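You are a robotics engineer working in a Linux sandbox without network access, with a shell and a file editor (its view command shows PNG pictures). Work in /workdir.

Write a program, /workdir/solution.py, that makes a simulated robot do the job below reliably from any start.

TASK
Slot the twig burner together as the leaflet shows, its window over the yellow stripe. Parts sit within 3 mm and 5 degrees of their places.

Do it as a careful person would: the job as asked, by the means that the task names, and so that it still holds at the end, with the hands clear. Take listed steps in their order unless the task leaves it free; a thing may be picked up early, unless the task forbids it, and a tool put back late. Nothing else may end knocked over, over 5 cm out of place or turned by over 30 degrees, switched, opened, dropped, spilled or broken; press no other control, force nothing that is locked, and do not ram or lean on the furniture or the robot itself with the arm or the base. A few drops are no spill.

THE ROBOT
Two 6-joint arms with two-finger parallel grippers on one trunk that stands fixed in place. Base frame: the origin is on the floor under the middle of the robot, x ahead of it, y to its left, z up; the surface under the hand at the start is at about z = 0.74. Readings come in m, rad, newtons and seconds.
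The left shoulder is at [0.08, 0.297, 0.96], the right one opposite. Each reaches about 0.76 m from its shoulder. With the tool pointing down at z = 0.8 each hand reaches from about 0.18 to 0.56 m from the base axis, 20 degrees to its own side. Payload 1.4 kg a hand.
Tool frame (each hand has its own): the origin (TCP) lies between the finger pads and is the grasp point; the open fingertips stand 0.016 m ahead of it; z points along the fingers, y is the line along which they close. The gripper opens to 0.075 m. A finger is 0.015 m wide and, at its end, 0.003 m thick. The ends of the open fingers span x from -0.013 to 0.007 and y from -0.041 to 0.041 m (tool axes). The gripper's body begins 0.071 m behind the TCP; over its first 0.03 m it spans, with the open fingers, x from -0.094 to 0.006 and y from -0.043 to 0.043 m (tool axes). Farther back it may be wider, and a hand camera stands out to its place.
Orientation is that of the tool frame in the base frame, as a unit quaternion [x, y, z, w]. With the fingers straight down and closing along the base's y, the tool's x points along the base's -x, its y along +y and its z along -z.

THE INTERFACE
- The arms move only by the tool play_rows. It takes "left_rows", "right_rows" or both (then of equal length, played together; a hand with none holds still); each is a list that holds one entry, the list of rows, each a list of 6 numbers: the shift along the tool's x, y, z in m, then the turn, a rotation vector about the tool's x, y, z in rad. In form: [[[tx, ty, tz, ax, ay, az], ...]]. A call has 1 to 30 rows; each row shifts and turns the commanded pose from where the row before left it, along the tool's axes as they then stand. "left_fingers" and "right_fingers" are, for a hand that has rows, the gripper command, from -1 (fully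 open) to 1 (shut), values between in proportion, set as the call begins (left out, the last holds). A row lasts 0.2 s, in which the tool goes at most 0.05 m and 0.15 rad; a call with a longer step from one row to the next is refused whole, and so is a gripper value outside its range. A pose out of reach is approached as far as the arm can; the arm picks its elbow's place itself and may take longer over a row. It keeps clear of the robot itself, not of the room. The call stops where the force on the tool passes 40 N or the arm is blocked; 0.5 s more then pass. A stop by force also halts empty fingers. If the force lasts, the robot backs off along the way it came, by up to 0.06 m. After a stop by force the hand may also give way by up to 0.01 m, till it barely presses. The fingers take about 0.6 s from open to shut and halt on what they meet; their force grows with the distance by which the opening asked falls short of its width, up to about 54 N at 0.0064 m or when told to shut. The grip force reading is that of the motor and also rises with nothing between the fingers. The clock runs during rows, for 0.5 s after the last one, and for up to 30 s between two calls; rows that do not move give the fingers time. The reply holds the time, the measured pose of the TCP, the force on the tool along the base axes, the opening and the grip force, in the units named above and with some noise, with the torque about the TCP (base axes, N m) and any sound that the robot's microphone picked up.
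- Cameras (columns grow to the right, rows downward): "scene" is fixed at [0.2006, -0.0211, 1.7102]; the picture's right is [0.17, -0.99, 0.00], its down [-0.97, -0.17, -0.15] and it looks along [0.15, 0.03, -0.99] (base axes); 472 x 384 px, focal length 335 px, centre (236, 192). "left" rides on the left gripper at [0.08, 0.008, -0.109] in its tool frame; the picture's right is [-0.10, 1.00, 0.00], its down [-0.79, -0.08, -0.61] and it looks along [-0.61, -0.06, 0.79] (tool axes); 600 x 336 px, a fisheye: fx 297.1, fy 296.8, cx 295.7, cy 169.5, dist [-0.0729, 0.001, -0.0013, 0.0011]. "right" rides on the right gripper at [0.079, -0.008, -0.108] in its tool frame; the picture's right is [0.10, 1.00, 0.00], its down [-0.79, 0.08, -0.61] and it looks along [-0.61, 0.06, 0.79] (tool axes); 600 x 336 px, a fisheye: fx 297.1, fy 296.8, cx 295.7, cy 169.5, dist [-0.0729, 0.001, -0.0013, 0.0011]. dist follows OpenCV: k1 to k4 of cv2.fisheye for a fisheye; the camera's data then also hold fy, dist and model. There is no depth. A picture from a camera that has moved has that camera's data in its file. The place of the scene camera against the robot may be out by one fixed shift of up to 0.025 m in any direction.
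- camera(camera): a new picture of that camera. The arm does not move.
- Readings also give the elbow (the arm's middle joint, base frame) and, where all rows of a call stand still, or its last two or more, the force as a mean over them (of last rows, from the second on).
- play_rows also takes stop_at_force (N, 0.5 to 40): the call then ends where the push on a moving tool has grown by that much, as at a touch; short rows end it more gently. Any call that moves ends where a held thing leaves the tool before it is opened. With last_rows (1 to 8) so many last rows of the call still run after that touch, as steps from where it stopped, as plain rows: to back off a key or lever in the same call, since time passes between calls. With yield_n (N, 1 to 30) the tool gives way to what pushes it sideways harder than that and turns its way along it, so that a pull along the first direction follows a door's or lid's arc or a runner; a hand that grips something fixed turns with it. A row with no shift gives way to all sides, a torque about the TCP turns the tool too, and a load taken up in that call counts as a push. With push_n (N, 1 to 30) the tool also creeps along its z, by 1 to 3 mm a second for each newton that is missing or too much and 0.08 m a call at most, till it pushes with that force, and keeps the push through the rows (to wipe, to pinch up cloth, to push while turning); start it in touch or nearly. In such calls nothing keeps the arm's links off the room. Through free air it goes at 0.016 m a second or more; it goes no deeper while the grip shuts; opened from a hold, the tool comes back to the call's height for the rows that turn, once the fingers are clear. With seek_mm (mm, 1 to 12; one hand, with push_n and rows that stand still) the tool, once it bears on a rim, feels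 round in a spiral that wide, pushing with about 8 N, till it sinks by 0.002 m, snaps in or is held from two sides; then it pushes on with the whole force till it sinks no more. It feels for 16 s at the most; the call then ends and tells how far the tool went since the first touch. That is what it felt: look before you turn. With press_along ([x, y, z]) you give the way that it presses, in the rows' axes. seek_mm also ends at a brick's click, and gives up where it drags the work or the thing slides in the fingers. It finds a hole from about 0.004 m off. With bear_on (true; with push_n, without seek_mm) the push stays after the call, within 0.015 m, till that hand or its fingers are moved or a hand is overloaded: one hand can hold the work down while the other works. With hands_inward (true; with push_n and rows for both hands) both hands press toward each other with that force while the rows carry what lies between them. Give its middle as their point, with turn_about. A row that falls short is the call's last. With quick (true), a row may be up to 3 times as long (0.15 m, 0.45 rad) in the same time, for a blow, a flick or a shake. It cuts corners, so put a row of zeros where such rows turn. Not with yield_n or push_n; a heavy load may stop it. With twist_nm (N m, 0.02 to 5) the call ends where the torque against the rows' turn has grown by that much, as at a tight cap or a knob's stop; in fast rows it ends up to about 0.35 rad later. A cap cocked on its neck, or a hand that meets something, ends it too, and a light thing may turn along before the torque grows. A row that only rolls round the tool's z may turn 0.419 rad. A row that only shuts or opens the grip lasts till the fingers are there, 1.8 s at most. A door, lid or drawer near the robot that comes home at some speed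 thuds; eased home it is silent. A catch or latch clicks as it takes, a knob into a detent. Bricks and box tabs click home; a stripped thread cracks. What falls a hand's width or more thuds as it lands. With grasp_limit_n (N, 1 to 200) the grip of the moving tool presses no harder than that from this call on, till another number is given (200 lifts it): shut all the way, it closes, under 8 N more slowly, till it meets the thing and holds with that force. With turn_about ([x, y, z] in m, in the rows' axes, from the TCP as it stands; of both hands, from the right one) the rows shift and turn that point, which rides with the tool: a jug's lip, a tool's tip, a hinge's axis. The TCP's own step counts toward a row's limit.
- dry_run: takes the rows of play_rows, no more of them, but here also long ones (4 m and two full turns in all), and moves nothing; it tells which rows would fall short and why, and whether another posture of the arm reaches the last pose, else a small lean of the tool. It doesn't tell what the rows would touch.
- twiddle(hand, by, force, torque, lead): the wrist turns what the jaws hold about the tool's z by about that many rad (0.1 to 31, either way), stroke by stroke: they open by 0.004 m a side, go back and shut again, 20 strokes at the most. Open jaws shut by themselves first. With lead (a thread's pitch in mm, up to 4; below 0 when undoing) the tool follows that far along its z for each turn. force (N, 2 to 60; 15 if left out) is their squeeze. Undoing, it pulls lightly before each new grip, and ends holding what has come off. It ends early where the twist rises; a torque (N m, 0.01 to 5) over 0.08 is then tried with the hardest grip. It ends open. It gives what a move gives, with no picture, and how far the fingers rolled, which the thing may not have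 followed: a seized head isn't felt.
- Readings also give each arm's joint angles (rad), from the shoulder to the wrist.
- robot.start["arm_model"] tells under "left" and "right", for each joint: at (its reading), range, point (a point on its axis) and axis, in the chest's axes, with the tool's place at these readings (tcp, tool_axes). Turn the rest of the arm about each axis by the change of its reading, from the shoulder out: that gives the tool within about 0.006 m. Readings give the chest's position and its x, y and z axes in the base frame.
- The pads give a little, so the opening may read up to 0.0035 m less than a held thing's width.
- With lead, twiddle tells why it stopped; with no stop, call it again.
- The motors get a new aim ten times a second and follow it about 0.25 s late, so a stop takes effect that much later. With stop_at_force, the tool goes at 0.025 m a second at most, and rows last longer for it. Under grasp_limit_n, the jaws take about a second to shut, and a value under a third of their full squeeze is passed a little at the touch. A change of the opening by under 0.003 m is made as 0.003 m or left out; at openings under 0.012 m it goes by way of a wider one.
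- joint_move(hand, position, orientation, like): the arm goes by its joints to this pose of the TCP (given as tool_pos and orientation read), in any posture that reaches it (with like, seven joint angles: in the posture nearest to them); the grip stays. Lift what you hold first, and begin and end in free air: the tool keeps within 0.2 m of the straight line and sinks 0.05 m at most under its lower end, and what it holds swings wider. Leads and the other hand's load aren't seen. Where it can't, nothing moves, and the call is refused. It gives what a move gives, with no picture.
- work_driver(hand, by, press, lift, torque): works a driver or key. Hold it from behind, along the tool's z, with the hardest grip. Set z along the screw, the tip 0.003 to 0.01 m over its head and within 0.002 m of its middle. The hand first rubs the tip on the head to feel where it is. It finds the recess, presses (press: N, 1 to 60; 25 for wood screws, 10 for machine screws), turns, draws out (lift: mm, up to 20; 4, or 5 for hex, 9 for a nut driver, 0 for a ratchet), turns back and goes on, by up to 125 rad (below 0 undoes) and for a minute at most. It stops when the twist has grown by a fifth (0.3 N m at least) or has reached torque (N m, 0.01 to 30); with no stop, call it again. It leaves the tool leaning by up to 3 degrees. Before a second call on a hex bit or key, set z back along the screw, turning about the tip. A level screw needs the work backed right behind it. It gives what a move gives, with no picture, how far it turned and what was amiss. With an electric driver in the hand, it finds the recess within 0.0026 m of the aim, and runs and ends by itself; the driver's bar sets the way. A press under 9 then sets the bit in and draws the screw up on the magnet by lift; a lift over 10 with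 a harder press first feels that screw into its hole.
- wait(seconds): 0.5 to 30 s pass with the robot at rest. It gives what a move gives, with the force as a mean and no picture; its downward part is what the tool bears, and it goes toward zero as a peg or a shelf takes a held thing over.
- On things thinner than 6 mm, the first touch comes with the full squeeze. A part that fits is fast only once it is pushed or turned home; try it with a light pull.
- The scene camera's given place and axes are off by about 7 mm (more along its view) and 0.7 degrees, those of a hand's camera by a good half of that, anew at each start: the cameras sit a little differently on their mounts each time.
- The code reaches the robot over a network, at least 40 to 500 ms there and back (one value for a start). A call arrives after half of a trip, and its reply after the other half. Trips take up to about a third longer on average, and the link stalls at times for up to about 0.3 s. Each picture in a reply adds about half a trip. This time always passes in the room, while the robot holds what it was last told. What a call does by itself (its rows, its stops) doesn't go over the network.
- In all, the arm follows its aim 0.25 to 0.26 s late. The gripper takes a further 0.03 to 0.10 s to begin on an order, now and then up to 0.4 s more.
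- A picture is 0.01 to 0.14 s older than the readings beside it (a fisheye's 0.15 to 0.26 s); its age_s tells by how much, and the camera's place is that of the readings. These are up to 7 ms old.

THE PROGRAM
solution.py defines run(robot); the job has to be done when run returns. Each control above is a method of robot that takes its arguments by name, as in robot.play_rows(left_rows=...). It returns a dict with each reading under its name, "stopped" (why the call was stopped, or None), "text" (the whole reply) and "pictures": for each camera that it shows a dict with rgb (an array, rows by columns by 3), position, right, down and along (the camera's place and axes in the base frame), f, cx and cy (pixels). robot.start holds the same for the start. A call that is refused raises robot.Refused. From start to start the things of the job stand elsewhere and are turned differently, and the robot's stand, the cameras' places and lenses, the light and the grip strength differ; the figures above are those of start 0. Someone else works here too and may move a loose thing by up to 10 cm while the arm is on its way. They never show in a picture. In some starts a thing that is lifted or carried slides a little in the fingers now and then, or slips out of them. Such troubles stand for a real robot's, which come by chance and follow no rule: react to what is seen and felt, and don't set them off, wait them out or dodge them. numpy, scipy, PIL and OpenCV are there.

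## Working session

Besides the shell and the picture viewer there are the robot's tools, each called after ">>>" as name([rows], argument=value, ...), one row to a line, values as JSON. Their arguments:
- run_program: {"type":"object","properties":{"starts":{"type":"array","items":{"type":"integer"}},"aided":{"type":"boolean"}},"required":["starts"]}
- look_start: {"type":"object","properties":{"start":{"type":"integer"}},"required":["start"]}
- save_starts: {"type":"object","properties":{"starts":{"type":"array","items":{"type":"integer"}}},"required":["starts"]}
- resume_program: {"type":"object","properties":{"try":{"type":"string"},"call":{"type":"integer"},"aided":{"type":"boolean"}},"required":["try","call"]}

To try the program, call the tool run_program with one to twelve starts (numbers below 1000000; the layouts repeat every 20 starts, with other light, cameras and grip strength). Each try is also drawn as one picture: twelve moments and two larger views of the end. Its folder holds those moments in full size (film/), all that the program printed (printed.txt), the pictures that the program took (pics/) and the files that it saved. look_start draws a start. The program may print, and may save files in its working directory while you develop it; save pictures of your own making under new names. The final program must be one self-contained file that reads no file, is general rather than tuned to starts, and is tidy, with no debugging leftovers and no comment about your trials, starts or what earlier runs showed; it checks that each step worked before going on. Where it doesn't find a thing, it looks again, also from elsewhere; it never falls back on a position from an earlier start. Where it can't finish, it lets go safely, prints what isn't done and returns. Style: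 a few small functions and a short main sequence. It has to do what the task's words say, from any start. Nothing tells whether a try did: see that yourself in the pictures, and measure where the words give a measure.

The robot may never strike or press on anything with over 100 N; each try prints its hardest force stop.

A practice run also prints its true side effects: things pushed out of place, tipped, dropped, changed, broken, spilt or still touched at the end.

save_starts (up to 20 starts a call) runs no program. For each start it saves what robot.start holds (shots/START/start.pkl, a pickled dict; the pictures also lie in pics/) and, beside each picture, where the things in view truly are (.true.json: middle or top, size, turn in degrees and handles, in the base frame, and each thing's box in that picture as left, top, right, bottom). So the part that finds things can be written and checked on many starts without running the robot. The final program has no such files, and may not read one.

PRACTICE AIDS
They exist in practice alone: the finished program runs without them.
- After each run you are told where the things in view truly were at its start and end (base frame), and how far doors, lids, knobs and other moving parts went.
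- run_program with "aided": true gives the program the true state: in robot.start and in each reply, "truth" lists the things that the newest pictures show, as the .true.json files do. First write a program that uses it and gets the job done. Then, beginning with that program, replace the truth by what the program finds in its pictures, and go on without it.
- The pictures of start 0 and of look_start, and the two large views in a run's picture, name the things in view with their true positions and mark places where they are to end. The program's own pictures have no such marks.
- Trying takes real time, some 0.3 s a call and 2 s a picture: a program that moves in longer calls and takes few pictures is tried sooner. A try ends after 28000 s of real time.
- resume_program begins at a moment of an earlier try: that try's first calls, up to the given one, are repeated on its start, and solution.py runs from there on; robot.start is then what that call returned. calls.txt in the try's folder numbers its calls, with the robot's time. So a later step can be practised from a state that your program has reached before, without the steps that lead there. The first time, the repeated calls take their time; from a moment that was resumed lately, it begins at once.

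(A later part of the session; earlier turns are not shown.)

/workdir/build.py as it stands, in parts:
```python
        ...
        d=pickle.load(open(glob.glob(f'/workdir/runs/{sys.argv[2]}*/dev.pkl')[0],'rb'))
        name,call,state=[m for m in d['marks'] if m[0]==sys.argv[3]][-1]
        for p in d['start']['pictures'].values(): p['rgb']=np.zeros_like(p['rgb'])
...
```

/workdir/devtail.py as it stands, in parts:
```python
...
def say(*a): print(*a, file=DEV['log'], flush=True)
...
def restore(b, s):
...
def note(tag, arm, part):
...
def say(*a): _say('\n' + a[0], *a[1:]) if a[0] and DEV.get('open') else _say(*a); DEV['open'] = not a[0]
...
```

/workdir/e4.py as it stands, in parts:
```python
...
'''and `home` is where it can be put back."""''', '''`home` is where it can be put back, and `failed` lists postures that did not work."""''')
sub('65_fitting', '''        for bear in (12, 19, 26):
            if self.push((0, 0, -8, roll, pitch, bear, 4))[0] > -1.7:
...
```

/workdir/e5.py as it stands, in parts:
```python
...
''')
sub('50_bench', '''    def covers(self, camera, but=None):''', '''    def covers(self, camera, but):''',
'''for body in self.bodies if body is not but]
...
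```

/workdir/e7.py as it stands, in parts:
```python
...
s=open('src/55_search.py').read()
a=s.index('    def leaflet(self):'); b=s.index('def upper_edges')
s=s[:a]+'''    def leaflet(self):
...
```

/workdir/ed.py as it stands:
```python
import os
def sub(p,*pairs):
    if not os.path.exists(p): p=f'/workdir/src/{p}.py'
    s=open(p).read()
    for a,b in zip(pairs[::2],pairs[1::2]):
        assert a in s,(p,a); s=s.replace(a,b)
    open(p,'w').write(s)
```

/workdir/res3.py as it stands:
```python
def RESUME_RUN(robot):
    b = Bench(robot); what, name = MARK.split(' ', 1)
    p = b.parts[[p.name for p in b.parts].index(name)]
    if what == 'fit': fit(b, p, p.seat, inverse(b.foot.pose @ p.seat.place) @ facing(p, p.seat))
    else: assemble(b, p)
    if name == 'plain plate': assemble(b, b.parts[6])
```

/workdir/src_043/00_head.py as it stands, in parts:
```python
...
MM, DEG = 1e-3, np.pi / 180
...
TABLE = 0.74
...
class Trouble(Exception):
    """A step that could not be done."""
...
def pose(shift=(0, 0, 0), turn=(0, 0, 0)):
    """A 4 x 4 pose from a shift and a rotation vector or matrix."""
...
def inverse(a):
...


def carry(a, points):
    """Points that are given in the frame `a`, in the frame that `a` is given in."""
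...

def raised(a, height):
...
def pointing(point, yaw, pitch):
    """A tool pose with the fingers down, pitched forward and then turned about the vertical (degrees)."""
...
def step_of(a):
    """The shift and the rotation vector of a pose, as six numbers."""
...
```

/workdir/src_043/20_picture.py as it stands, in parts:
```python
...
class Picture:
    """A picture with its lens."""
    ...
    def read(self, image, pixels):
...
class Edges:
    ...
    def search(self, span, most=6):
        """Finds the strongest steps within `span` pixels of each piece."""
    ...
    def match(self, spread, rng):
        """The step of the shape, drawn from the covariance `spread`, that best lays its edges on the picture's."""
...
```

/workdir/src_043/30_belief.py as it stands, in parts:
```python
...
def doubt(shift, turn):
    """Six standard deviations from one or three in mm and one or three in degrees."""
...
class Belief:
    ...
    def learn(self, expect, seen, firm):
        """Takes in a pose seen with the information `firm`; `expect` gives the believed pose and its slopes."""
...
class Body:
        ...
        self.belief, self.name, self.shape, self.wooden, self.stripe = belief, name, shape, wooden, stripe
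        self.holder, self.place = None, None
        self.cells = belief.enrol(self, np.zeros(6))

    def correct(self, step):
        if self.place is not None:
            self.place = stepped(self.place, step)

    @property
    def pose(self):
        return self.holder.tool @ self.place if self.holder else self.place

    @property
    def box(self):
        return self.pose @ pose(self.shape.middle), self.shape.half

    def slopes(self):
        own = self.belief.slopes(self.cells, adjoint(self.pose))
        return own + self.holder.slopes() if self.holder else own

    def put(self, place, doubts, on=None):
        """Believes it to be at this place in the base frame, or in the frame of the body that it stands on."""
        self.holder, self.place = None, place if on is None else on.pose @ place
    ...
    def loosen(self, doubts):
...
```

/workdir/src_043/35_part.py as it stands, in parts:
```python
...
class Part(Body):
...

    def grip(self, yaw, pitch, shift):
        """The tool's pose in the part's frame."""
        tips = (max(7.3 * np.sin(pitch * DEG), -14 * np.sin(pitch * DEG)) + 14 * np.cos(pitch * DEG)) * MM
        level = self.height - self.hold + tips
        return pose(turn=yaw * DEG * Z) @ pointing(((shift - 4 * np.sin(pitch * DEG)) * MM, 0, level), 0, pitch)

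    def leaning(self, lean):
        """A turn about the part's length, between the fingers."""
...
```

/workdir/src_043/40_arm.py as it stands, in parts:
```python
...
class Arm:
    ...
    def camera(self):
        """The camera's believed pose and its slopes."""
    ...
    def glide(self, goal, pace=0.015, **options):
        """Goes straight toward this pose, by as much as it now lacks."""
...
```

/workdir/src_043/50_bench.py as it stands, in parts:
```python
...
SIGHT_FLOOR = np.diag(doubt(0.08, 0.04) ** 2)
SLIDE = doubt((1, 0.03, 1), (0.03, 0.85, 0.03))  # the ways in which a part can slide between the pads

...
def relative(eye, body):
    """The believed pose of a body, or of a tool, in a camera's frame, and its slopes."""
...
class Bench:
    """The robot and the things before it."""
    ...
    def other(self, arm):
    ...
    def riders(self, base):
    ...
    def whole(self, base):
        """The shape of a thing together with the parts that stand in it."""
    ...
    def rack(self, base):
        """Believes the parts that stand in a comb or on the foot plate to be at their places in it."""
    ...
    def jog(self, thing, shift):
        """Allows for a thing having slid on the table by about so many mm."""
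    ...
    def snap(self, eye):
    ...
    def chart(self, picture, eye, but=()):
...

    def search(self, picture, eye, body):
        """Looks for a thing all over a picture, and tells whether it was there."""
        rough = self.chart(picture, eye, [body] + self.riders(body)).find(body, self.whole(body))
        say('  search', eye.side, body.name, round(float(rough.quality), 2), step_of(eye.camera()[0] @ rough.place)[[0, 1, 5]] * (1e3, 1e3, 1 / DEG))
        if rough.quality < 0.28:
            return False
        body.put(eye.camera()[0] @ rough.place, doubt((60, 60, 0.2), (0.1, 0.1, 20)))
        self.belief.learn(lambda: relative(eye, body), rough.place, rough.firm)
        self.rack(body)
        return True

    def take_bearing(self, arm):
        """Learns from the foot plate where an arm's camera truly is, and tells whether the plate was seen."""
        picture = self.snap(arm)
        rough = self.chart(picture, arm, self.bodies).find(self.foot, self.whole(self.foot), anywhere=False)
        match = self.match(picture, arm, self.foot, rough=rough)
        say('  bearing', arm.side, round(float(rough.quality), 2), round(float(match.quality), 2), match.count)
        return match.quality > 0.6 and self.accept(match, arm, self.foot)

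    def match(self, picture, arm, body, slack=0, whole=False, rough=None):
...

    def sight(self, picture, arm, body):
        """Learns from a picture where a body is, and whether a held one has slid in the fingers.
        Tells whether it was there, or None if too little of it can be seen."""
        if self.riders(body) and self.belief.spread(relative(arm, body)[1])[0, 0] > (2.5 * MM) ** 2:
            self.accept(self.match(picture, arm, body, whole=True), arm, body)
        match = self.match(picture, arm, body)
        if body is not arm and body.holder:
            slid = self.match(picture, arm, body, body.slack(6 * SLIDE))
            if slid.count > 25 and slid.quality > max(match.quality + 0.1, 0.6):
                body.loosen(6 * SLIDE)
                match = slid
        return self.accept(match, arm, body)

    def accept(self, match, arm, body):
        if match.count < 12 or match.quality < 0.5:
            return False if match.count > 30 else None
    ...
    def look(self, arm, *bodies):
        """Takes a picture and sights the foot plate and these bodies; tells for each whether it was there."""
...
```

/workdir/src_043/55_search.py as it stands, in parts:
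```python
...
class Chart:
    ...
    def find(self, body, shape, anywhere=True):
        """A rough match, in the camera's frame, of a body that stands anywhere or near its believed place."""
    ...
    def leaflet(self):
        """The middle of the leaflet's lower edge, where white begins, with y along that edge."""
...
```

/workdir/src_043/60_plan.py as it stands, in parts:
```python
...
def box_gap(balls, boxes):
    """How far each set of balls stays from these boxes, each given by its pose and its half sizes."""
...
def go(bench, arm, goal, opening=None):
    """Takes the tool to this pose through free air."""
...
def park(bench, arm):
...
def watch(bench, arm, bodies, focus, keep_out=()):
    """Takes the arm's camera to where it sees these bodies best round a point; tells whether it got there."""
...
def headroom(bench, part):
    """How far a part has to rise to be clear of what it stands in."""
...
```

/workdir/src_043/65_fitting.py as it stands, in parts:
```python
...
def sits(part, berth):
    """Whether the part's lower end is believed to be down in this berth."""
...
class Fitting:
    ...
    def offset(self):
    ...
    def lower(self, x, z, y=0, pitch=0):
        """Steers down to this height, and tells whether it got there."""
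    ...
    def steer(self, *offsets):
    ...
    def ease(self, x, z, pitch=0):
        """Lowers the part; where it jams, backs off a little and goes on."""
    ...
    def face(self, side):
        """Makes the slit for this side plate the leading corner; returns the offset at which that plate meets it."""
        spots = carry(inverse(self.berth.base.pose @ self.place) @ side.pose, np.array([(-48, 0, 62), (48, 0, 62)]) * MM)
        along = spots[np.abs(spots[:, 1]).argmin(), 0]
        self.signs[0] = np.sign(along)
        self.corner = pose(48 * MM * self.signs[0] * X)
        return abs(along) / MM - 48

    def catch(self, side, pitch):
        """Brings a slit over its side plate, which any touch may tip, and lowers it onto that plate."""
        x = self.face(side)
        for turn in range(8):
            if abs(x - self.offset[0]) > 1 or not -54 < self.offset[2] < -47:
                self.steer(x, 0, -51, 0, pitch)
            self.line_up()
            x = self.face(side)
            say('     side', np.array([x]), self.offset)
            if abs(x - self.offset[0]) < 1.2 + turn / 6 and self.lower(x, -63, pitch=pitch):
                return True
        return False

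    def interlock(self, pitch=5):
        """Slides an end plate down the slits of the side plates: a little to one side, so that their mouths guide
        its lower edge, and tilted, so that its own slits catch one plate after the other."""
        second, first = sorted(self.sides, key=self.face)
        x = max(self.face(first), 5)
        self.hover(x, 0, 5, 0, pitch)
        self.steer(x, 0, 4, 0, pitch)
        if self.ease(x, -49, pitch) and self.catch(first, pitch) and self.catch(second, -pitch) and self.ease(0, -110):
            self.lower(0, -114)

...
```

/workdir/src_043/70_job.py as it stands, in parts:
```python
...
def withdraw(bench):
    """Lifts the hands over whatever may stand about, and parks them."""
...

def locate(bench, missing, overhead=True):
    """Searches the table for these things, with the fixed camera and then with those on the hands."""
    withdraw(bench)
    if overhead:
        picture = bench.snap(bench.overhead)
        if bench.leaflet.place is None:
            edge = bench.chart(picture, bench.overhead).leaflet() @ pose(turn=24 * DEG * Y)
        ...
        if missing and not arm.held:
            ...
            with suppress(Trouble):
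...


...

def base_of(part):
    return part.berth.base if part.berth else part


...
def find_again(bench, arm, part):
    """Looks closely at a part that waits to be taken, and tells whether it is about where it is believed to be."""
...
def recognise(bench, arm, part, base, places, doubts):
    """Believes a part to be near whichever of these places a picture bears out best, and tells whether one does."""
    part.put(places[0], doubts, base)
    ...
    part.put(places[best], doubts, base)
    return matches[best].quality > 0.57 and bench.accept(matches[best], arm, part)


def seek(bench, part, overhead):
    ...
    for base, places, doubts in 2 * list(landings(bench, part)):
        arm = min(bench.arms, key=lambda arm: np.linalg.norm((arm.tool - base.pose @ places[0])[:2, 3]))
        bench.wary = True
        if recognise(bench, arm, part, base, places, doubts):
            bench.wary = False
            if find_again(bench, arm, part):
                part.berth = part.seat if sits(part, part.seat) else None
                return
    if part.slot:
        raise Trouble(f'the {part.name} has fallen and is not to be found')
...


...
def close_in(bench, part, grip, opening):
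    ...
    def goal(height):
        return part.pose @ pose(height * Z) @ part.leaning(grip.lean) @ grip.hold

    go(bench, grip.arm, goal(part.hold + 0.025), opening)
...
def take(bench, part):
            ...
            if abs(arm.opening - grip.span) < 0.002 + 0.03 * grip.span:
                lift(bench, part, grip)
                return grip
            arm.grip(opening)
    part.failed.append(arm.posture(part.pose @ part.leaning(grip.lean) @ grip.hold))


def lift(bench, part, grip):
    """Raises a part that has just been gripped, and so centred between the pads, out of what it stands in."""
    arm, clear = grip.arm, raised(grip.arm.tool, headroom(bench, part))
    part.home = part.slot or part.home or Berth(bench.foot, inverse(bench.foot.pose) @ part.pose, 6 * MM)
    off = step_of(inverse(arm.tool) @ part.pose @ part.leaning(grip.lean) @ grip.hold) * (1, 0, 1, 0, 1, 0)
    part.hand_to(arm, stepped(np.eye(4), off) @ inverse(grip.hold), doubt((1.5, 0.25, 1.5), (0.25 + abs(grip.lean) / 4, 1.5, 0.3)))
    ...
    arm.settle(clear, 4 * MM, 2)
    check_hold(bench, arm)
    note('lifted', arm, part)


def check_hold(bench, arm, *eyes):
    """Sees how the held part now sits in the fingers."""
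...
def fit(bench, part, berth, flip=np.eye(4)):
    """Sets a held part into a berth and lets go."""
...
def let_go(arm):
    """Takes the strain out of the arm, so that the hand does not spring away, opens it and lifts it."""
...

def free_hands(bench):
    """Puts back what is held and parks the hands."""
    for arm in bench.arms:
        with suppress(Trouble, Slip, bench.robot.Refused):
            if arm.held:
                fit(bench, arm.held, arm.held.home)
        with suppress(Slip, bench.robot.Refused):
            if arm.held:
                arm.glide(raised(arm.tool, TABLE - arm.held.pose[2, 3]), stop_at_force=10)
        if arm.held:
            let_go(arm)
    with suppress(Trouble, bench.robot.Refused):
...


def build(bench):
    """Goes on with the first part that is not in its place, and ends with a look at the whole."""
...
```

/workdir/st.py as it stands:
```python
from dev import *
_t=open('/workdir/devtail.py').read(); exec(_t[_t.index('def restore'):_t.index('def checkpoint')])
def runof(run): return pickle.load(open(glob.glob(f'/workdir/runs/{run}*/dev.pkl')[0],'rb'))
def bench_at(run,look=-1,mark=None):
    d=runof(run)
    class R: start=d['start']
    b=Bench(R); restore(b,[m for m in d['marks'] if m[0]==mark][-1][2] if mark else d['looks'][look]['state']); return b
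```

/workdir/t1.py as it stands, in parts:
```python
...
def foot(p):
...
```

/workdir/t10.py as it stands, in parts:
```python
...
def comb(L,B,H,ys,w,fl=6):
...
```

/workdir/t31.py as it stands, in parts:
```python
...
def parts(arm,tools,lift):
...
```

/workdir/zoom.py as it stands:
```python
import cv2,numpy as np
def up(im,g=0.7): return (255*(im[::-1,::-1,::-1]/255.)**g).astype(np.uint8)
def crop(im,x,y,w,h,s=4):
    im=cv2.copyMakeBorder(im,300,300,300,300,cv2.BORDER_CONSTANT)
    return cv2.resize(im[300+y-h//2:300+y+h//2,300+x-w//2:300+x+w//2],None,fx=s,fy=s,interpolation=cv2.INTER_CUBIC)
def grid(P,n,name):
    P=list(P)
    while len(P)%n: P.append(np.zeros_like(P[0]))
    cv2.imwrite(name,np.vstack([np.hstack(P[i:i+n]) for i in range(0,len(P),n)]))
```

```bash
cd /workdir && awk '/mark pick left liner/{f=1} f' runs/043_start124/log.txt | grep -v '^$' | head -48 | cut -c1-200; echo; awk '/slip right liner/{f=1} f' runs/043_start125/log.txt | grep -v '^$' | head -16 | cut -c1-200; for s in 126 129; do awk '/\* slip/{f=1} f' runs/043_start$s/log.txt | grep -v '^$' | head -8 | cut -c1-200; done
```

```text
== mark pick left liner call 91
  grip left (0, 15, 0, 0, 0.0, 0.0)
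look 26 l | foot plate ok n159 q0.74 d1.9/0.2 | liner comb NO n65 q0.44 d0.0/0.0 | left liner ok n52 q0.56 d3.8/0.3 
look 27 l | foot plate ok n209 q0.77 d0.8/0.1 | liner comb NO n100 q0.42 d0.0/0.0 | left liner ok n77 q0.57 d13.1/5.1 
look 28 s 
  search scene liner comb 0.31 [427.5 160.   -5. ]
  grip left (0, 15, 0, 0, 0.0, 0.0)
look 29 l | foot plate ok n155 q0.78 d0.7/0.1 | liner comb ok n35 q0.64 d5.0/5.7 | left liner ok n62 q0.52 d0.4/0.6 
  grip left (0, 15, 0, 0, 0.0, 0.0)
look 30 l | foot plate ok n121 q0.85 d1.4/0.2 | liner comb NO n64 q0.50 d0.0/0.0 | left liner ok n74 q0.55 d3.4/1.0 
look 31 l 
  search left liner comb 0.32 [417.5 195.    0. ]
  grip left (0, 20, 0, 0, 0.0, 0.0)
look 32 l | foot plate ok n122 q0.61 d1.1/0.1 | liner comb ok n30 q0.55 d4.7/2.3 | left liner NO n49 q0.29 d0.0/0.0 
look 33 l | foot plate ok n224 q0.81 d0.6/0.1 | liner comb ok n124 q0.63 d38.3/4.7 | left liner ok n77 q0.52 d1.7/0.5 
  grip left (0, 5, 0, 0, 0.0, 0.0)
look 34 l | foot plate ok n169 q0.84 d0.5/0.1 | liner comb ok n107 q0.56 d1.7/0.7 | left liner ok n54 q0.62 d2.1/0.5 
look 35 l | foot plate ok n161 q0.85 d0.1/0.0 | liner comb ok n96 q0.53 d0.1/0.2 | left liner ok n58 q0.61 d1.9/0.6 
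look 36 l | foot plate ok n166 q0.83 d0.4/0.1 | liner comb NO n102 q0.48 d0.0/0.0 | left liner ok n66 q0.57 d1.8/0.0 
look 37 l | liner comb NO n92 q0.46 d0.0/0.0 
  guesses [54.3 50.7 43.7] 70 0.5426016152558114 [441.1 180.1 745.6   0.5  -0.7  -2.3]
look 38 l | foot plate ok n248 q0.79 d0.6/0.1 
  guesses [81.2 70.3 69.4 69.3 69.2 69.1 68.4 68.4 68.1 67.3] 56 0.7030172409571759 [433.1 198.7 745.   -2.9   2.3  -1.6]
look 39 l | foot plate ok n135 q0.74 d1.3/0.1 | left liner NO n50 q0.45 d0.0/0.0 
look 40 l | foot plate ok n122 q0.73 d0.6/0.1 | left liner NO n66 q0.45 d0.0/0.0 
look 41 l | liner comb NO n116 q0.38 d0.0/0.0 
  guesses [53.8 53.5 51.2] 69 0.5384983348309695 [443.  179.9 745.6   1.   -1.   -4.2]
look 42 l | foot plate ok n248 q0.79 d0.5/0.1 
  guesses [79.9 78.1 70.1 68.6 67.4 66.5 65.7 64.9 64.2 63.3] 90 0.6330816430387528 [406.8 138.8 773.8 -74.1  -3.8   5.5]
look 43 l | foot plate ok n115 q0.75 d2.4/0.2 | left liner NO n71 q0.36 d0.0/0.0 
look 44 l | foot plate ok n115 q0.75 d5.0/0.5 | left liner NO n67 q0.40 d0.0/0.0 
  * setback the left liner has fallen and is not to be found
look 45 l | foot plate ok n234 q0.78 d2.2/0.2 | fire grate ok n250 q0.68 d0.6/0.4 
look 46 r | foot plate ok n201 q0.77 d3.1/0.3 | fire grate ok n249 q0.73 d0.4/0.1 
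  > inspected off [ 0.4  0.5 -0.4] [-0.2  0.2 -0.1] sd [0.3 0.3 0.3] [0.4 0.3 0.3] F [-0.4  0.4 -0.8] w 0.0746 lag [-1.1  0.5 -2.1] tcp in part [ -73.4 -436.2  252.1] call 148
== mark pick left liner call 148
  grip left (0, 15, 0, 0, 0.2, 0.0)
look 47 l | foot plate ok n141 q0.75 d2.1/0.2 | left liner ok n93 q0.51 d13.9/2.1 
  grip left (0, 15, 0, 0, 1.0, 0.0)
look 48 l | left liner NO n49 q0.42 d0.0/0.0 
look 49 l | liner comb NO n103 q0.41 d0.0/0.0 
  guesses [53.2 51.4 51.4] 71 0.5324407218814056 [442.1 181.7 744.7   0.7   0.5  -2.2]
look 50 l | foot plate ok n256 q0.79 d2.0/0.0 
  guesses [86.3 80.3 78.7 74.8 74.1 72.2 71.7 70.6 69.6 69.5] 42 0.8033399340575094 [422.6 209.6 741.8  93.1   4.9  -4. ]
  ! 159 play_rows stops so far: 1, the hardest at 40 N stopped in row 7 (left hand): the force on the tool passed its limit at 40 N (the readings are from after the stop); the commanded pose is now th
  ! 160 play_rows stops so far: 1, the hardest at 40 N
look 51 l | foot plate ok n196 q0.79 d2.4/0.2 | left liner ok n32 q0.59 d6.9/9.3 
  * setback no hand reaches both the left liner and its place

  * slip right liner [434.4   4.4 780. ]
== mark slip right liner call 181
look 45 l | foot plate ok n146 q0.81 d0.7/0.5 
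  guesses [34.  32.  29.6] 81 0.34029112280625834 [416.6  42.1 754.5   8.2   1.2   1.3]
look 46 l | liner comb NO n161 q0.23 d0.0/0.0 
  guesses [29.  25.9 22.6 12.1 10.1  9.6] 80 0.2904921671794562 [549.6 -53.2 746.3   1.4  -1.3 -10.8]
look 47 l | foot plate ok n132 q0.78 d0.7/0.3 
  guesses [84.  83.9 83.9 83.9 83.9 83.9 83.9 83.8 83.8 83.8] 88 0.836001984099751 [430.5  30.7 762.   88.6  -3.   12.5]
look 48 l | right liner ok n66 q0.79 d5.4/0.6 
  * setback no hand reaches both the right liner and its place
look 49 l | foot plate ok n120 q0.74 d1.2/0.1 | left liner ok n74 q0.83 d1.2/0.4 | fire grate ok n257 q0.63 d0.8/0.2 
look 50 r | foot plate ok n75 q0.76 d2.0/0.2 | left liner ok n75 q0.84 d0.2/0.1 | fire grate ok n250 q0.66 d0.1/0.1 
  > inspected off [ 0.6 -0.5 -0.3] [-0.1  0.1  0. ] sd [0.3 0.4 0.6] [0.4 0.4 0.3] F [ 0.8 -0.6  0.7] w 0.0749 lag [ 2.3 -0.6  0.4] tcp in part [-136.6 -488.6  255.1] call 198
  > inspected off [ 0.6  0.  -0.9] [-0.3  0.1  0.3] sd [0.4 0.8 0.6] [0.5 0.3 0.3] F [ 0.8 -0.6  0.7] w 0.0749 lag [ 2.3 -0.6  0.4] tcp in part [-139.1 -525.7  253.4] call 198
== mark pick right liner call 198
  * setback no hand reaches both the right liner and its place
  * slip plain plate [537.7 182.8 785.2]
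== mark slip plain plate call 254
look 70 l | plate comb ok n234 q0.62 d1.6/0.2 
  guesses [80.3 80.  79.9 40.3 37.8 37.6 37.2 36.8 36.3] 117 0.803389474257997 [535.2 181.5 746.2   1.5   0.1  10.2]
look 71 l | foot plate ok n53 q0.78 d3.0/0.3 | plain plate ok n101 q0.84 d2.9/0.2 
  grip left (0, 40, 0, 0, 0.0, 0.0)
look 72 l | foot plate ok n63 q0.75 d1.3/0.2 | plain plate ok n113 q0.78 d0.6/0.1 
  grip left (0, 40, 0, 0, 0.0, 0.0)
  * slip right side plate [492.3 253.  784.7]
== mark slip right side plate call 159
look 45 l | plate comb ok n157 q0.66 d0.6/0.0 
  guesses [77.3 76.3 47.2] 183 0.7725846948464697 [484.3 252.6 746.9   2.3  -0.1   9. ]
look 46 l | foot plate ok n101 q0.68 d0.5/0.1 | right side plate ok n143 q0.77 d1.6/0.2 
  grip left (0, 15, 0, 0, 0.0, 0.0)
look 47 l | right side plate ok n160 q0.76 d0.7/0.2 
  grip left (0, 15, 0, 0, 0.0, 0.0)
```

```bash
cd /workdir && export OMP_NUM_THREADS=1 OPENBLAS_NUM_THREADS=1 && cat > t37.py <<'E'
"""offline: is the comb seen in the picture after each lift?"""
from st import *
import dev
from multiprocessing import Pool
def one(r):
    cv2.setNumThreads(1)
    d=runof(r); out=[]; prev=None
    for i,L in enumerate(d['looks']):
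        held=[a['held'] for a in L['state']['arms'] if a['held']]
        if held and not prev and L['side']!='scene':
            class R: start=d['start']
            b=Bench(R); restore(b,L['state']); arm=b.arms[L['side']=='right']; p=arm.held
            if p and p.slot:
                pic=Picture(L['data']); comb=p.slot.base; b.sight(pic,arm,b.foot); b.jog(comb,2); before=comb.pose
                m=b.match(pic,arm,comb); s=step_of(inverse(before)@arm.camera()[0]@m.place)/doubt(1,1)
                out.append((p.name,i,m.count,round(m.quality,2),s.round(1)))
        prev=held
    return r,out
if __name__=='__main__':
    rs=[r.split('/')[1] for r in sorted(glob.glob('runs/0*')) if r[5:8] in ('037','043')]
    with Pool(2) as p: res=p.map(one,rs)
    A=[o for r,out in res for o in out]
    for n in sorted({o[0] for o in A}):
        v=np.array([(o[2],o[3],np.hypot(*o[4][:2])) for o in A if o[0]==n]); print(n,len(v),np.percentile(v,[0,10,50,90,100],axis=0).T.round(2).tolist())
    for r,out in res:
        for o in out:
            if o[3]<0.58 and o[2]>30: print(r,o)
E
time python3 t37.py
```

```text
left liner 22 [[0.0, 16.1, 26.5, 35.7, 52.0], [0.0, 0.68, 0.79, 0.85, 0.86], [0.0, 0.32, 0.69, 1.7, 2.73]]
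left side plate 21 [[93.0, 98.0, 109.0, 116.0, 118.0], [0.67, 0.71, 0.74, 0.77, 0.78], [0.1, 0.14, 0.41, 0.98, 1.49]]
lower pot bar 19 [[46.0, 50.0, 79.0, 83.2, 85.0], [0.73, 0.77, 0.79, 0.81, 0.83], [0.1, 0.1, 0.32, 0.63, 1.55]]
plain plate 21 [[0.0, 0.0, 77.0, 102.0, 121.0], [0.0, 0.0, 0.8, 0.83, 0.84], [0.0, 0.0, 0.45, 1.32, 3.1]]
right liner 22 [[51.0, 61.2, 91.0, 102.8, 110.0], [0.71, 0.73, 0.75, 0.78, 0.79], [0.1, 0.2, 1.54, 3.76, 5.68]]
right side plate 21 [[21.0, 31.0, 65.0, 71.0, 71.0], [0.65, 0.68, 0.78, 0.8, 0.82], [0.0, 0.22, 0.5, 1.34, 1.61]]
upper pot bar 19 [[34.0, 63.8, 78.0, 125.6, 143.0], [0.7, 0.75, 0.77, 0.82, 0.84], [0.0, 0.08, 0.7, 5.14, 6.84]]
window plate 20 [[100.0, 104.8, 142.0, 162.4, 169.0], [0.39, 0.75, 0.78, 0.83, 0.84], [0.32, 0.41, 0.85, 2.19, 3.26]]
043_start132 ('window plate', 153, 169, np.float64(0.39), array([-0.9, -0.4, -0.3,  0. ,  0. ,  0.3]))
real	0m23.963s
user	0m41.032s
sys	0m2.609s
```

```bash
cd /workdir && export OMP_NUM_THREADS=1 OPENBLAS_NUM_THREADS=1 && cat > /tmp/e1.py <<'E'
from ed import sub
# ---- bench
sub('50_bench',
'''SLIDE = doubt(''','''FAIR, PLAIN = 0.5, 0.62  # shares of a body's edges that have to be met to follow it, and to trust a new find
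SLIDE = doubt(''',
'''    def search(self, picture, eye, body):
        """Looks for a thing all over a picture, and tells whether it was there."""
        rough = self.chart(picture, eye, [body] + self.riders(body)).find(body, self.whole(body))
        say('  search', eye.side, body.name, round(float(rough.quality), 2), step_of(eye.camera()[0] @ rough.place)[[0, 1, 5]] * (1e3, 1e3, 1 / DEG))
        if rough.quality < 0.28:
            return False
        body.put(eye.camera()[0] @ rough.place, doubt((60, 60, 0.2), (0.1, 0.1, 20)))
        self.belief.learn(lambda: relative(eye, body), rough.place, rough.firm)
        self.rack(body)
        return True

    def take_bearing(self, arm):
        """Learns from the foot plate where an arm's camera truly is, and tells whether the plate was seen."""
        picture = self.snap(arm)
        rough = self.chart(picture, arm, self.bodies).find(self.foot, self.whole(self.foot), anywhere=False)
        match = self.match(picture, arm, self.foot, rough=rough)
        say('  bearing', arm.side, round(float(rough.quality), 2), round(float(match.quality), 2), match.count)
        return match.quality > 0.6 and self.accept(match, arm, self.foot)
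''','''    def search(self, eye, things):
        """Looks for these things all over a new picture, the plainest first, and returns those that seem to be there."""
        def scan(thing):
            unfound = [body for other in things if other not in found for body in [other] + self.riders(other)]
            return self.chart(picture, eye, unfound).find(thing, self.whole(thing))

        picture, found = self.snap(eye), []
        for thing in sorted(things, key=lambda thing: len(things) > 1 and -scan(thing).quality):
            rough = scan(thing)
            say('  search', eye.side, thing.name, round(float(rough.quality), 2), step_of(eye.camera()[0] @ rough.place)[[0, 1, 5]] * (1e3, 1e3, 1 / DEG))
            if rough.quality > 0.27:
                thing.put(eye.camera()[0] @ rough.place, doubt((60, 60, 0.2), (0.1, 0.1, 20)))
                self.belief.learn(lambda: relative(eye, thing), rough.place, rough.firm)
                self.rack(thing)
                found.append(thing)
        return found

    def take_bearing(self, arm, thing):
        """Finds a thing that stands some way from where a hand's camera expects it; tells whether it was plainly seen."""
        picture = self.snap(arm)
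        rough = self.chart(picture, arm, self.bodies).find(thing, self.whole(thing), anywhere=False)
        match = self.match(picture, arm, thing, whole=True, rough=rough)
        say('  bearing', arm.side, thing.name, round(float(rough.quality), 2), round(float(match.quality), 2), match.count)
        return self.accept(match, arm, thing) and self.sight(picture, arm, thing, PLAIN)
''',
'''    def sight(self, picture, arm, body):''','''    def sight(self, picture, arm, body, least=FAIR):''',
'''        return self.accept(match, arm, body)

    def accept(self, match, arm, body):
        if match.count < 12 or match.quality < 0.5:''','''        return self.accept(match, arm, body, least)

    def accept(self, match, arm, body, least=FAIR):
        if match.count < 12 or match.quality < least:''')
# ---- job
s=open('/workdir/src/70_job.py').read()
a=s.index('def locate('); b=s.index('def base_of(')
s=s[:a]+'''def nearest_arm(bench, point):
    return min((arm for arm in bench.arms if not arm.held), key=lambda arm: np.linalg.norm(arm.chain.points[0] - point))


def lookouts(bench, overhead):
    """The fixed camera, and then those on the free hands at several places over the table."""
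    if overhead:
        yield bench.overhead
    for spot, arm in product(((0.32, 0.1), (0.26, 0.2), (0.42, 0.2), (0.3, 0.28)), bench.arms):
        if not arm.held:
            x, y = spot + bench.rng.uniform(-0.03, 0.03, 2)
            park(bench, bench.other(arm))
            with suppress(Trouble):
                go(bench, arm, pointing((x, y * arm.sign, 0.97), 0, 0), 0.075)
            yield arm


def confirm(bench, arm, thing):
    """Tells whether a close look bears out that a thing is about where it is believed to be."""
    park(bench, bench.other(arm))
    watch(bench, arm, [thing], thing.pose[:3, 3])
    return bench.take_bearing(arm, thing)


def locate(bench, missing, overhead=True):
    """Searches the table for these things until each has been confirmed."""
    withdraw(bench)
    for eye in lookouts(bench, overhead):
        former = {body: body.place for thing in missing for body in [thing] + bench.riders(thing)}
        for thing in bench.search(eye, missing):
            bench.jog(thing, 12)
            if confirm(bench, nearest_arm(bench, thing.pose[:3, 3]), thing):
                missing.remove(thing)
            else:
                for body in [thing] + bench.riders(thing):
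                    body.place = former[body]
        if not missing:
            return
    raise Trouble(f'the {missing[0].name} is not to be found')


def survey(bench):
    """Finds everything, and learns from it how far each arm is from its readings."""
    things = bench.combs + [bench.parts[7], bench.parts[0]]
    for arm in bench.arms:
        bench.sight(bench.lenses[arm], arm, arm)
    withdraw(bench)
    edge = bench.chart(bench.snap(bench.overhead), bench.overhead, bench.bodies).leaflet() @ pose(turn=24 * DEG * Y)
    bench.leaflet.put(inverse(bench.overhead.pose) @ edge, doubt(3, 1), bench.overhead)
    locate(bench, [bench.foot])
    arm = bench.other(nearest_arm(bench, bench.foot.pose[:3, 3]))
    if not any(confirm(bench, arm, bench.foot) for _ in range(4)):
        raise Trouble(f'the {arm.side} camera does not find the foot plate')
    locate(bench, list(things))
    for arm in bench.arms:
        park(bench, bench.other(arm))
        with suppress(Trouble):
            go(bench, arm, pointing((0.33, 0.17 * arm.sign, 0.98), 0, 0))
        bench.look(arm, arm, *things, *bench.parts)
    bench.wary, bench.surveyed = False, True


'''+s[b:]
open('/workdir/src/70_job.py','w').write(s)
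E
PYTHONPATH=. python3 /tmp/e1.py; grep -n "wary" src/*.py
```

```text
src/50_bench.py:48:        self.wary, self.surveyed = True, False
src/60_plan.py:25:    boxes = [(pose(middle), half) for middle, half in [TOP] + [UNSEEN] * bench.wary]
src/70_job.py:10:    bench.wary = True
src/70_job.py:74:    bench.wary, bench.surveyed = False, True
src/70_job.py:134:        bench.wary = True
src/70_job.py:136:            bench.wary = False
src/70_job.py:343:    bench.wary = False
```

```bash
cd /workdir && export OMP_NUM_THREADS=1 OPENBLAS_NUM_THREADS=1 && cat > /tmp/e2.py <<'E'
from ed import sub
sub('70_job',
'''        if not missing:
            return
''','''        if not missing:
            bench.wary = not bench.surveyed
            return
''',
'''    """Believes a part to be near whichever of these places a picture bears out best, and tells whether one does."""''',
'''    """Believes a part to be near whichever of these places a picture bears out best; tells whether a second one agrees."""''',
'''    return matches[best].quality > 0.57 and bench.accept(matches[best], arm, part)
''','''    if not bench.accept(matches[best], arm, part, PLAIN):
        return False
    watch(bench, arm, [part], carry(part.pose, part.shape.middle))
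    picture = bench.snap(arm)
    bench.sight(picture, arm, bench.foot)
    part.loosen(doubt(1.5, 1))
    return bench.sight(picture, arm, part, PLAIN)
''',
'''        arm = min(bench.arms, key=lambda arm: np.linalg.norm((arm.tool - base.pose @ places[0])[:2, 3]))
        bench.wary = True
        if recognise(bench, arm, part, base, places, doubts):
            bench.wary = False
            if find_again(bench, arm, part):
                part.berth = part.seat if sits(part, part.seat) else None
                return
''','''        arm = nearest_arm(bench, carry(base.pose, places[0][:3, 3]))
        park(bench, bench.other(arm))
        if recognise(bench, arm, part, base, places, doubts):
            part.berth, bench.wary = part.seat if sits(part, part.seat) else None, False
            return
''',
'''        return part.pose @ pose(height * Z) @ part.leaning(grip.lean) @ grip.hold
''','''        return part.stance @ pose(height * Z) @ part.leaning(grip.lean) @ grip.hold
''',
'''                lift(bench, part, grip)
                return grip
            arm.grip(opening)
''','''                return grip if lift(bench, part, grip) else None
            arm.grip(opening)
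''',
'''    """Raises a part that has just been gripped, and so centred between the pads, out of what it stands in."""
    arm, clear = grip.arm, raised(grip.arm.tool, headroom(bench, part))
''','''    """Raises a part that has just been gripped, and so centred between the pads, out of what it stands in.
    Tells whether it came free; if its comb comes along, both are set down again."""
    arm, start, clear, berth = grip.arm, grip.arm.tool, raised(grip.arm.tool, headroom(bench, part)), part.berth
''',
'''    off = step_of(inverse(arm.tool) @ part.pose @ part''','''    off = step_of(inverse(arm.tool) @ part.stance @ part''',
'''    check_hold(bench, arm)
    note('lifted', arm, part)
''','''    part.loosen(0.7 * SLIDE)
    if berth:
        bench.jog(berth.base, 2)
    seen = bench.look(arm, *[berth.base] if berth else [], part)
    note('lifted', arm, part)
    if berth and seen[berth.base] is False:
        say('  * comb lifted')
        arm.glide(start, pace=4 * MM)
        let_go(arm)
        part.berth = berth
    return bool(part.holder)
''',
'''def free_hands(bench):''','''def set_aside(bench, arm):
    """Lowers the held part onto the freest spot of the table before the arm."""
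    spots = np.array([[(x, y * arm.sign, TABLE + 0.03, 0)] for x in np.arange(0.28, 0.47, 0.03) for y in np.arange(-0.1, 0.21, 0.03)])
    spot = spots[box_gap(spots, [body.box for body in bench.bodies if not body.holder]).argmax(), 0, :3]
    go(bench, arm, pose(spot - arm.held.pose[:3, 3]) @ arm.tool)
    arm.glide(raised(arm.tool, -0.035), stop_at_force=10)


def free_hands(bench):''',
'''        with suppress(Trouble, Slip, bench.robot.Refused):
            if arm.held:
                fit(bench, arm.held, arm.held.home)
        with suppress(Slip, bench.robot.Refused):
            if arm.held:
                arm.glide(raised(arm.tool, TABLE - arm.held.pose[2, 3]), stop_at_force=10)
        if arm.held:
''','''        for put_down in (lambda: fit(bench, arm.held, arm.held.home), lambda: set_aside(bench, arm)):
            bench.wary = not bench.surveyed
            with suppress(Trouble, Slip, bench.robot.Refused):
                if arm.held:
                    put_down()
        if arm.held:
''')
sub('35_part',
'''    def grip(self, yaw''','''    @property
    def stance(self):
        """Its pose without the small lean that a slot allows, which the closing fingers take out."""
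        lean = np.arcsin(self.pose[2, 1])
        return self.pose @ pose(turn=-lean * X) if abs(lean) < 5 * DEG else self.pose

    def grip(self, yaw''')
sub('65_fitting',
'''        """Makes the slit for this side plate the leading corner; returns the offset at which that plate meets it."""''',
'''        """Makes the slit for this side plate the leading corner, and returns the offset at which it catches that
        plate: a little short of where the plate leans to, since from there it can only yield back."""''',
'''        return abs(along) / MM - 48
''','''        return 0.8 * (abs(along) / MM - 48)
''',
'''    def catch(self, side, pitch):
        """Brings a slit over its side plate, which any touch may tip, and lowers it onto that plate."""''',
'''    def catch(self, side, pitch, depth, last_pitch):
        """Brings a slit over its side plate, which any touch may tip, and lowers it onto that plate."""''',
'''or not -54 < self.offset[2] < -47:
                self.steer(x, 0, -51, 0, pitch)''','''or not -54 < self.offset[2] < -48:
                self.steer(x, 0, -51.5, 0, pitch)''',
'''self.lower(x, -63, pitch=pitch):''','''self.lower(x, depth, pitch=last_pitch):''',
'''    def interlock(self, pitch=5):
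        """Slides an end plate down the slits of the side plates: a little to one side, so that their mouths guide
        its lower edge, and tilted, so that its own slits catch one plate after the other."""''',
'''    def interlock(self, pitch=5.5):
        """Slides an end plate down the slits of the side plates: so far to one side that both their mouths guide
        its lower edge, and tilted, so that its own slits catch one plate after the other."""''',
'''        x = max(self.face(first), 5)
''','''        x = np.clip(5 - self.face(second), 0, 5)
        self.face(first)
''',
'''        if self.ease(x, -49, pitch) and self.catch(first, pitch) and self.catch(second, -pitch) and self.ease(0, -110):
            self.lower(0, -114)''',
'''        if self.ease(x, -49, pitch) and self.catch(first, pitch, -63.5, pitch) and self.catch(second, -pitch, -61, -3.5):
            if self.ease(0, -66) and self.ease(0, -110):
                self.lower(0, -114)''')
E
PYTHONPATH=. python3 /tmp/e2.py; python3 build.py resume 043_start132 'fit plain plate' res3.py
```

```text
call 637
```

```bash
cd /workdir && python3 - <<'E'
from ed import sub
sub('/workdir/build.py',"""name,call,state=[m for m in d['marks'] if m[0]==sys.argv[3]][-1]""","""want,_,k=sys.argv[3].partition('#'); name,call,state=[m for m in d['marks'] if m[0]==want][int(k or -1)]""")
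E
python3 build.py resume 043_start132 'fit plain plate#0' res3.py
```

```text
call 288
```

>>> resume_program(try="043_start132", call=288)

```text
start 132: the program ran to its end; ended at 637 s after 111 calls; force stops 0; side effects: none; picture: runs/044_start132/film.png
truly, at the start (base frame, m): side plate middle [0.483, 0.3, 0.808], turned 9.0 degrees; side plate middle [0.488, 0.265, 0.808], turned 9.0 degrees; plain plate middle [0.494, 0.229, 0.801], turned 9.0 degrees; window plate middle [0.5, 0.194, 0.801], turned 9.0 degrees; fire grate middle [0.278, 0.105, 0.752], turned 83.0 degrees; firebrick liner middle [0.526, -0.068, 0.803], turned -94.0 degrees; firebrick liner middle [0.523, -0.12, 0.803], turned -94.0 degrees; flue top middle [0.37, -0.114, 0.75], turned -115.0 degrees; lower pot bar middle [0.318, 0.233, 0.762], turned -7.0 degrees; upper pot bar middle [0.313, 0.194, 0.762], turned -7.0 degrees; bar comb middle [0.315, 0.213, 0.749], turned -97.0 degrees; blanket middle [0.469, -0.427, 0.763], its own corners [[0.333, -0.424, 0.741], [0.439, -0.472, 0.741], [0.538, -0.38, 0.745], [0.496, -0.512, 0.741]], 21% lying open; plate comb middle [0.491, 0.247, 0.756], turned -81.0 degrees; burner foot plate middle [0.425, 0.075, 0.746], turned -90.0 degrees; liner comb middle [0.524, -0.094, 0.752], turned -94.0 degrees
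truly, at the end (base frame, m): side plate middle [0.426, 0.027, 0.807], turned 0.0 degrees; side plate middle [0.425, 0.123, 0.807], turned 0.0 degrees; plain plate middle [0.473, 0.075, 0.807], turned -90.0 degrees; window plate middle [0.377, 0.075, 0.807], turned -90.0 degrees; fire grate middle [0.425, 0.076, 0.756], turned -90.0 degrees; firebrick liner middle [0.425, 0.111, 0.801], turned -90.0 degrees; firebrick liner middle [0.426, 0.039, 0.801], turned -90.0 degrees; flue top middle [0.37, -0.114, 0.75], turned -115.0 degrees; lower pot bar middle [0.318, 0.233, 0.762], turned -7.0 degrees; upper pot bar middle [0.313, 0.194, 0.762], turned -7.0 degrees; burner foot plate middle [0.425, 0.075, 0.746], turned -90.0 degrees; bar comb middle [0.315, 0.213, 0.749], turned -97.0 degrees; plate comb middle [0.491, 0.248, 0.756], turned -81.0 degrees; liner comb middle [0.523, -0.1, 0.752], turned -93.0 degrees; blanket middle [0.469, -0.427, 0.763], its own corners [[0.333, -0.424, 0.741], [0.439, -0.472, 0.741], [0.538, -0.38, 0.745], [0.496, -0.512, 0.741]], 21% lying open; leaflet middle [0.69, 0.058, 0.873], turned -90.0 degrees
calls 399 pics 29 cpu 7
```

```bash
cd /workdir && ./lg 044 170
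```

```text
== mark fit plain plate call 291
 steer rot (-0.0 -5.5 -0.2) lag (9 10 13 / 2.4 -2.0 -0.1) F (0.8 1.0 -2.8) sg -1 1 [0. 0. 4. 0. 5.5] [0.1 -0.2 3.7]
 lower rot (0.2 -5.6 0.1) lag (8 10 13 / 2.3 -2.0 -0.2) F (0.1 1.3 -2.3) sg -1 1 [0. 0. -9.5 5.5] [-0. 0.4 -9.2]
 lower rot (0.1 -5.6 -0.1) lag (8 10 11 / 2.2 -1.9 -0.0) F (-0.3 1.1 -1.8) sg -1 1 [0. 0. -22.7 5.5] [-0.1 0.2 -21. ]
 lower rot (0.1 -5.7 -0.0) lag (8 10 11 / 2.1 -1.8 -0.1) F (0.9 0.5 -2.6) sg -1 1 [0. 0. -35.8 5.5] [-0.1 0.2 -35. ]
 lower rot (0.3 -5.6 -0.0) lag (8 10 8 / 1.9 -1.7 -0.1) F (-0.7 0.6 -2.0) sg -1 1 [0. 0. -49. 5.5] [0.2 0.7 -46.4]
 steer rot (0.3 -5.7 -0.1) lag (6 9 12 / 1.7 -1.2 -0.0) F (0.5 -0.5 -4.4) sg -1 1 [5.2 0. -51.5 0. 5.5] [4.7 0.6 -52. ]
 side [5.3] [4.2 0.7 -52. ]
 lower rot (0.2 -5.6 0.0) lag (5 10 6 / 1.8 -1.0 -0.0) F (-0.3 0.7 -2.2) sg -1 1 [5.3 0. -63.5 5.5] [4.7 0.4 -57.9]
 lower rot (0.2 -5.6 0.0) lag (5 10 5 / 1.8 -0.9 -0.0) F (-0.5 0.3 -2.7) sg -1 1 [5.3 0. -63.5 5.5] [4.8 0.4 -62.2]
 steer rot (-0.0 -5.1 -0.0) lag (10 10 21 / 3.1 -2.8 -0.6) F (0.1 -0.5 -2.8) sg 1 1 [5.2 0. -51.5 0. -5.5] [5.4 -0. -55. ]
 side [5.2] [5.2 0.6 -55.5]
 lower rot (0.1 -4.5 -0.0) lag (9 12 15 / 2.9 -1.8 -0.4) F (-0.2 -1.0 -2.9) sg 1 1 [5.2 0. -61. -3.5] [6.8 0. -55.1]
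 lower rot (0.2 -4.2 -0.2) lag (8 12 11 / 2.9 -1.2 -0.3) F (-1.5 -2.4 -3.8) sg 1 1 [5.2 0. -61. -3.5] [7.1 0. -57. ]
 steer rot (0.1 -5.7 0.0) lag (6 9 18 / 2.7 -1.9 -0.5) F (0.5 0.6 -3.0) sg 1 1 [5.2 0. -51.5 0. -5.5] [5.8 0.3 -51.9]
 side [5.3] [5.8 0.7 -51.8]
 lower rot (0.2 -4.1 0.1) lag (8 10 12 / 2.6 -1.3 -0.2) F (-0.4 -1.3 -3.1) sg 1 1 [5.3 0. -61. -3.5] [2.1 0.5 -54.8]
 lower rot (0.3 -3.6 0.3) lag (6 10 9 / 2.5 -1.2 -0.4) F (0.1 3.1 0.2) sg 1 1 [5.3 0. -61. -3.5] [6.8 0.7 -58.2]
 lower rot (-0.0 -0.2 0.0) lag (7 10 12 / 2.7 -1.0 -0.2) F (-0.5 -2.0 -2.7) sg 1 1 [0. 0. -66. 0.] [-0.6 0.3 -68.7]
 lower rot (-0.0 -0.2 0.0) lag (6 11 8 / 2.7 -0.9 -0.2) F (-0.1 1.0 -2.9) sg 1 1 [0. 0. -82.5 0. ] [1.2 0.3 -78.5]
 lower rot (0.1 0.0 0.1) lag (6 10 10 / 2.6 -0.9 -0.4) F (-0.4 -0.4 -2.6) sg 1 1 [0. 0. -82.5 0. ] [0.1 0.6 -84.3]
 lower rot (0.0 -0.0 0.1) lag (5 10 7 / 2.7 -0.8 -0.3) F (-0.3 0.4 -2.9) sg 1 1 [0. 0. -96.2 0. ] [0.6 0.8 -94.1]
 lower rot (0.0 -0.0 0.0) lag (5 10 7 / 2.7 -0.8 -0.3) F (-0.5 0.2 -2.9) sg 1 1 [0. 0. -110. 0.] [0.6 0.7 -109.8]
 lower rot (0.0 -0.0 0.1) lag (5 10 3 / 2.7 -0.8 -0.3) F (-1.5 -1.4 -0.6) sg 1 1 [0. 0. -114. 0.] [0.6 0.8 -110.1]
 lower rot (0.2 -0.2 0.1) lag (3 11 -0 / 2.5 -0.5 -0.3) F (-0.3 0.8 2.7) sg 1 1 [0. 0. -114. 0.] [1.2 1.2 -110.3]
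 > tried off [0.8 1.1 1.5] [0.2 -0.2 0.2] F [-1.9 -0.6 -3.4] w 0.0028 lag [-9.5 7.2 -12.8] tcp in part [-3.3 0.1 110.8] call 332
 > left off [0.2 0.6 0.8] [0.5 0.2 0.1] F [-0.8 -0.5 0. ] w 0.0157 lag [-2.8 0.9 -3.5] tcp in part [-4.6 -1.6 155.4] call 337
 grip left (0, 15, 0, 0, 0.0, 0.0)
 grip left (0, 15, 0, 0, 0.0, 0.0)
 > gripped off [118.9 -122.1 -6. ] [0.2 -0.2 -81. ] F [0.5 -0.4 -0.1] w 0.0028 lag [-0.2 0.9 0.3] tcp in part [-1.5 0.4 108.3] call 352
 > lifted off [121.5 -121.3 41.1] [0.4 -1. -80.9] F [0.9 -0.3 -2.9] w 0.0028 lag [-5.9 2.3 -10.5] tcp in part [-1.6 -0. 108.1] call 355
== mark fit window plate call 358
 steer rot (0.1 -5.4 -0.0) lag (7 8 7 / 1.7 -1.3 -0.1) F (-0.7 0.2 -1.9) sg -1 -1 [5. 0. 4. 0. 5.5] [5.6 -0.1 5.1]
 lower rot (0.1 -5.6 0.1) lag (6 8 8 / 1.7 -1.1 -0.2) F (-0.1 1.0 -2.6) sg -1 -1 [5. 0. -8.4 5.5] [4.4 -0.1 -8.5]
 lower rot (0.3 -5.8 -0.1) lag (5 8 5 / 1.4 -0.8 -0.1) F (0.7 0.2 -1.4) sg -1 -1 [5. 0. -22. 5.5] [4.2 -0.3 -19.9]
 lower rot (0.2 -5.7 -0.0) lag (4 8 2 / 1.5 -0.6 -0.2) F (0.2 0.7 -3.1) sg -1 -1 [5. 0. -35.5 5.5] [4. -0.8 -32.1]
 lower rot (0.2 -5.4 -0.0) lag (4 9 3 / 1.5 -0.7 -0.2) F (-0.3 -0.3 -1.9) sg -1 -1 [5. 0. -49. 5.5] [4.5 -0.4 -49.7]
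 steer rot (0.3 -5.4 0.1) lag (6 9 8 / 2.0 -1.5 -0.1) F (1.0 1.5 -2.3) sg -1 -1 [0.3 0. -51.5 0. 5.5] [0.8 -0.4 -52.5]
 side [0.3] [0.5 -1.2 -52.7]
 lower rot (0.5 -5.5 -0.1) lag (7 9 5 / 1.8 -1.3 0.1) F (0.7 0.8 -1.4) sg -1 -1 [0.3 0. -63.5 5.5] [0.7 -0.8 -61.1]
 steer rot (0.5 -5.5 -0.1) lag (7 9 8 / 1.8 -1.3 0.1) F (0.1 0.0 -2.2) sg 1 -1 [-0. 0. -51.5 0. -5.5] [-0.7 -0.5 -51.9]
 side [-0.] [-0.3 -1.2 -51.7]
 lower rot (0.6 -3.6 -0.1) lag (7 10 6 / 1.7 -1.0 0.1) F (-0.5 -0.9 -2.9) sg 1 -1 [-0. 0. -61. -3.5] [0.1 -0.4 -59.5]
 lower rot (0.7 0.0 -0.1) lag (7 9 7 / 1.5 -1.0 0.1) F (-0.2 -0.4 -3.1) sg 1 -1 [0. 0. -66. 0.] [-0.1 -1.3 -66.7]
 lower rot (0.5 0.1 -0.1) lag (7 9 4 / 1.7 -1.0 0.0) F (-0.7 0.6 -2.2) sg 1 -1 [0. 0. -77.5 0. ] [0.1 -0.9 -74.7]
 lower rot (0.4 0.2 -0.0) lag (6 9 4 / 1.8 -1.2 -0.0) F (-0.1 -0.6 -1.6) sg 1 -1 [0. 0. -88.4 0. ] [0.2 -1.4 -88.4]
 lower rot (0.4 0.2 0.0) lag (6 8 4 / 1.8 -1.4 -0.0) F (-0.8 -1.0 -1.5) sg 1 -1 [0. 0. -99.2 0. ] [0.2 -1.6 -99.4]
 lower rot (0.4 0.0 -0.1) lag (6 7 4 / 1.8 -1.4 -0.2) F (-1.7 -0.1 0.0) sg 1 -1 [0. 0. -110. 0.] [0.6 -0.9 -109.5]
 lower rot (0.4 -0.1 -0.1) lag (6 7 -0 / 1.8 -1.2 -0.2) F (-1.0 0.6 2.2) sg 1 -1 [0. 0. -114. 0.] [0.6 -1.2 -109.8]
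 lower rot (0.3 -0.2 0.1) lag (6 7 -4 / 1.9 -1.0 -0.3) F (0.0 -0.3 4.2) sg 1 -1 [0. 0. -114. 0.] [0.5 -1.2 -110.1]
 > tried off [-0.1 1.3 1.2] [0.1 -0.1 0.1] F [-2.7 0.1 -2.2] w 0.0028 lag [-9.4 5.7 -3.1] tcp in part [-1.7 0.1 108. ] call 393
 > left off [-0.2 0.5 0.5] [0.1 -0.1 0. ] F [-0.5 0.6 0.5] w 0.0157 lag [-0.5 1. -3.3] tcp in part [-2.3 -0.5 152.6] call 398
```

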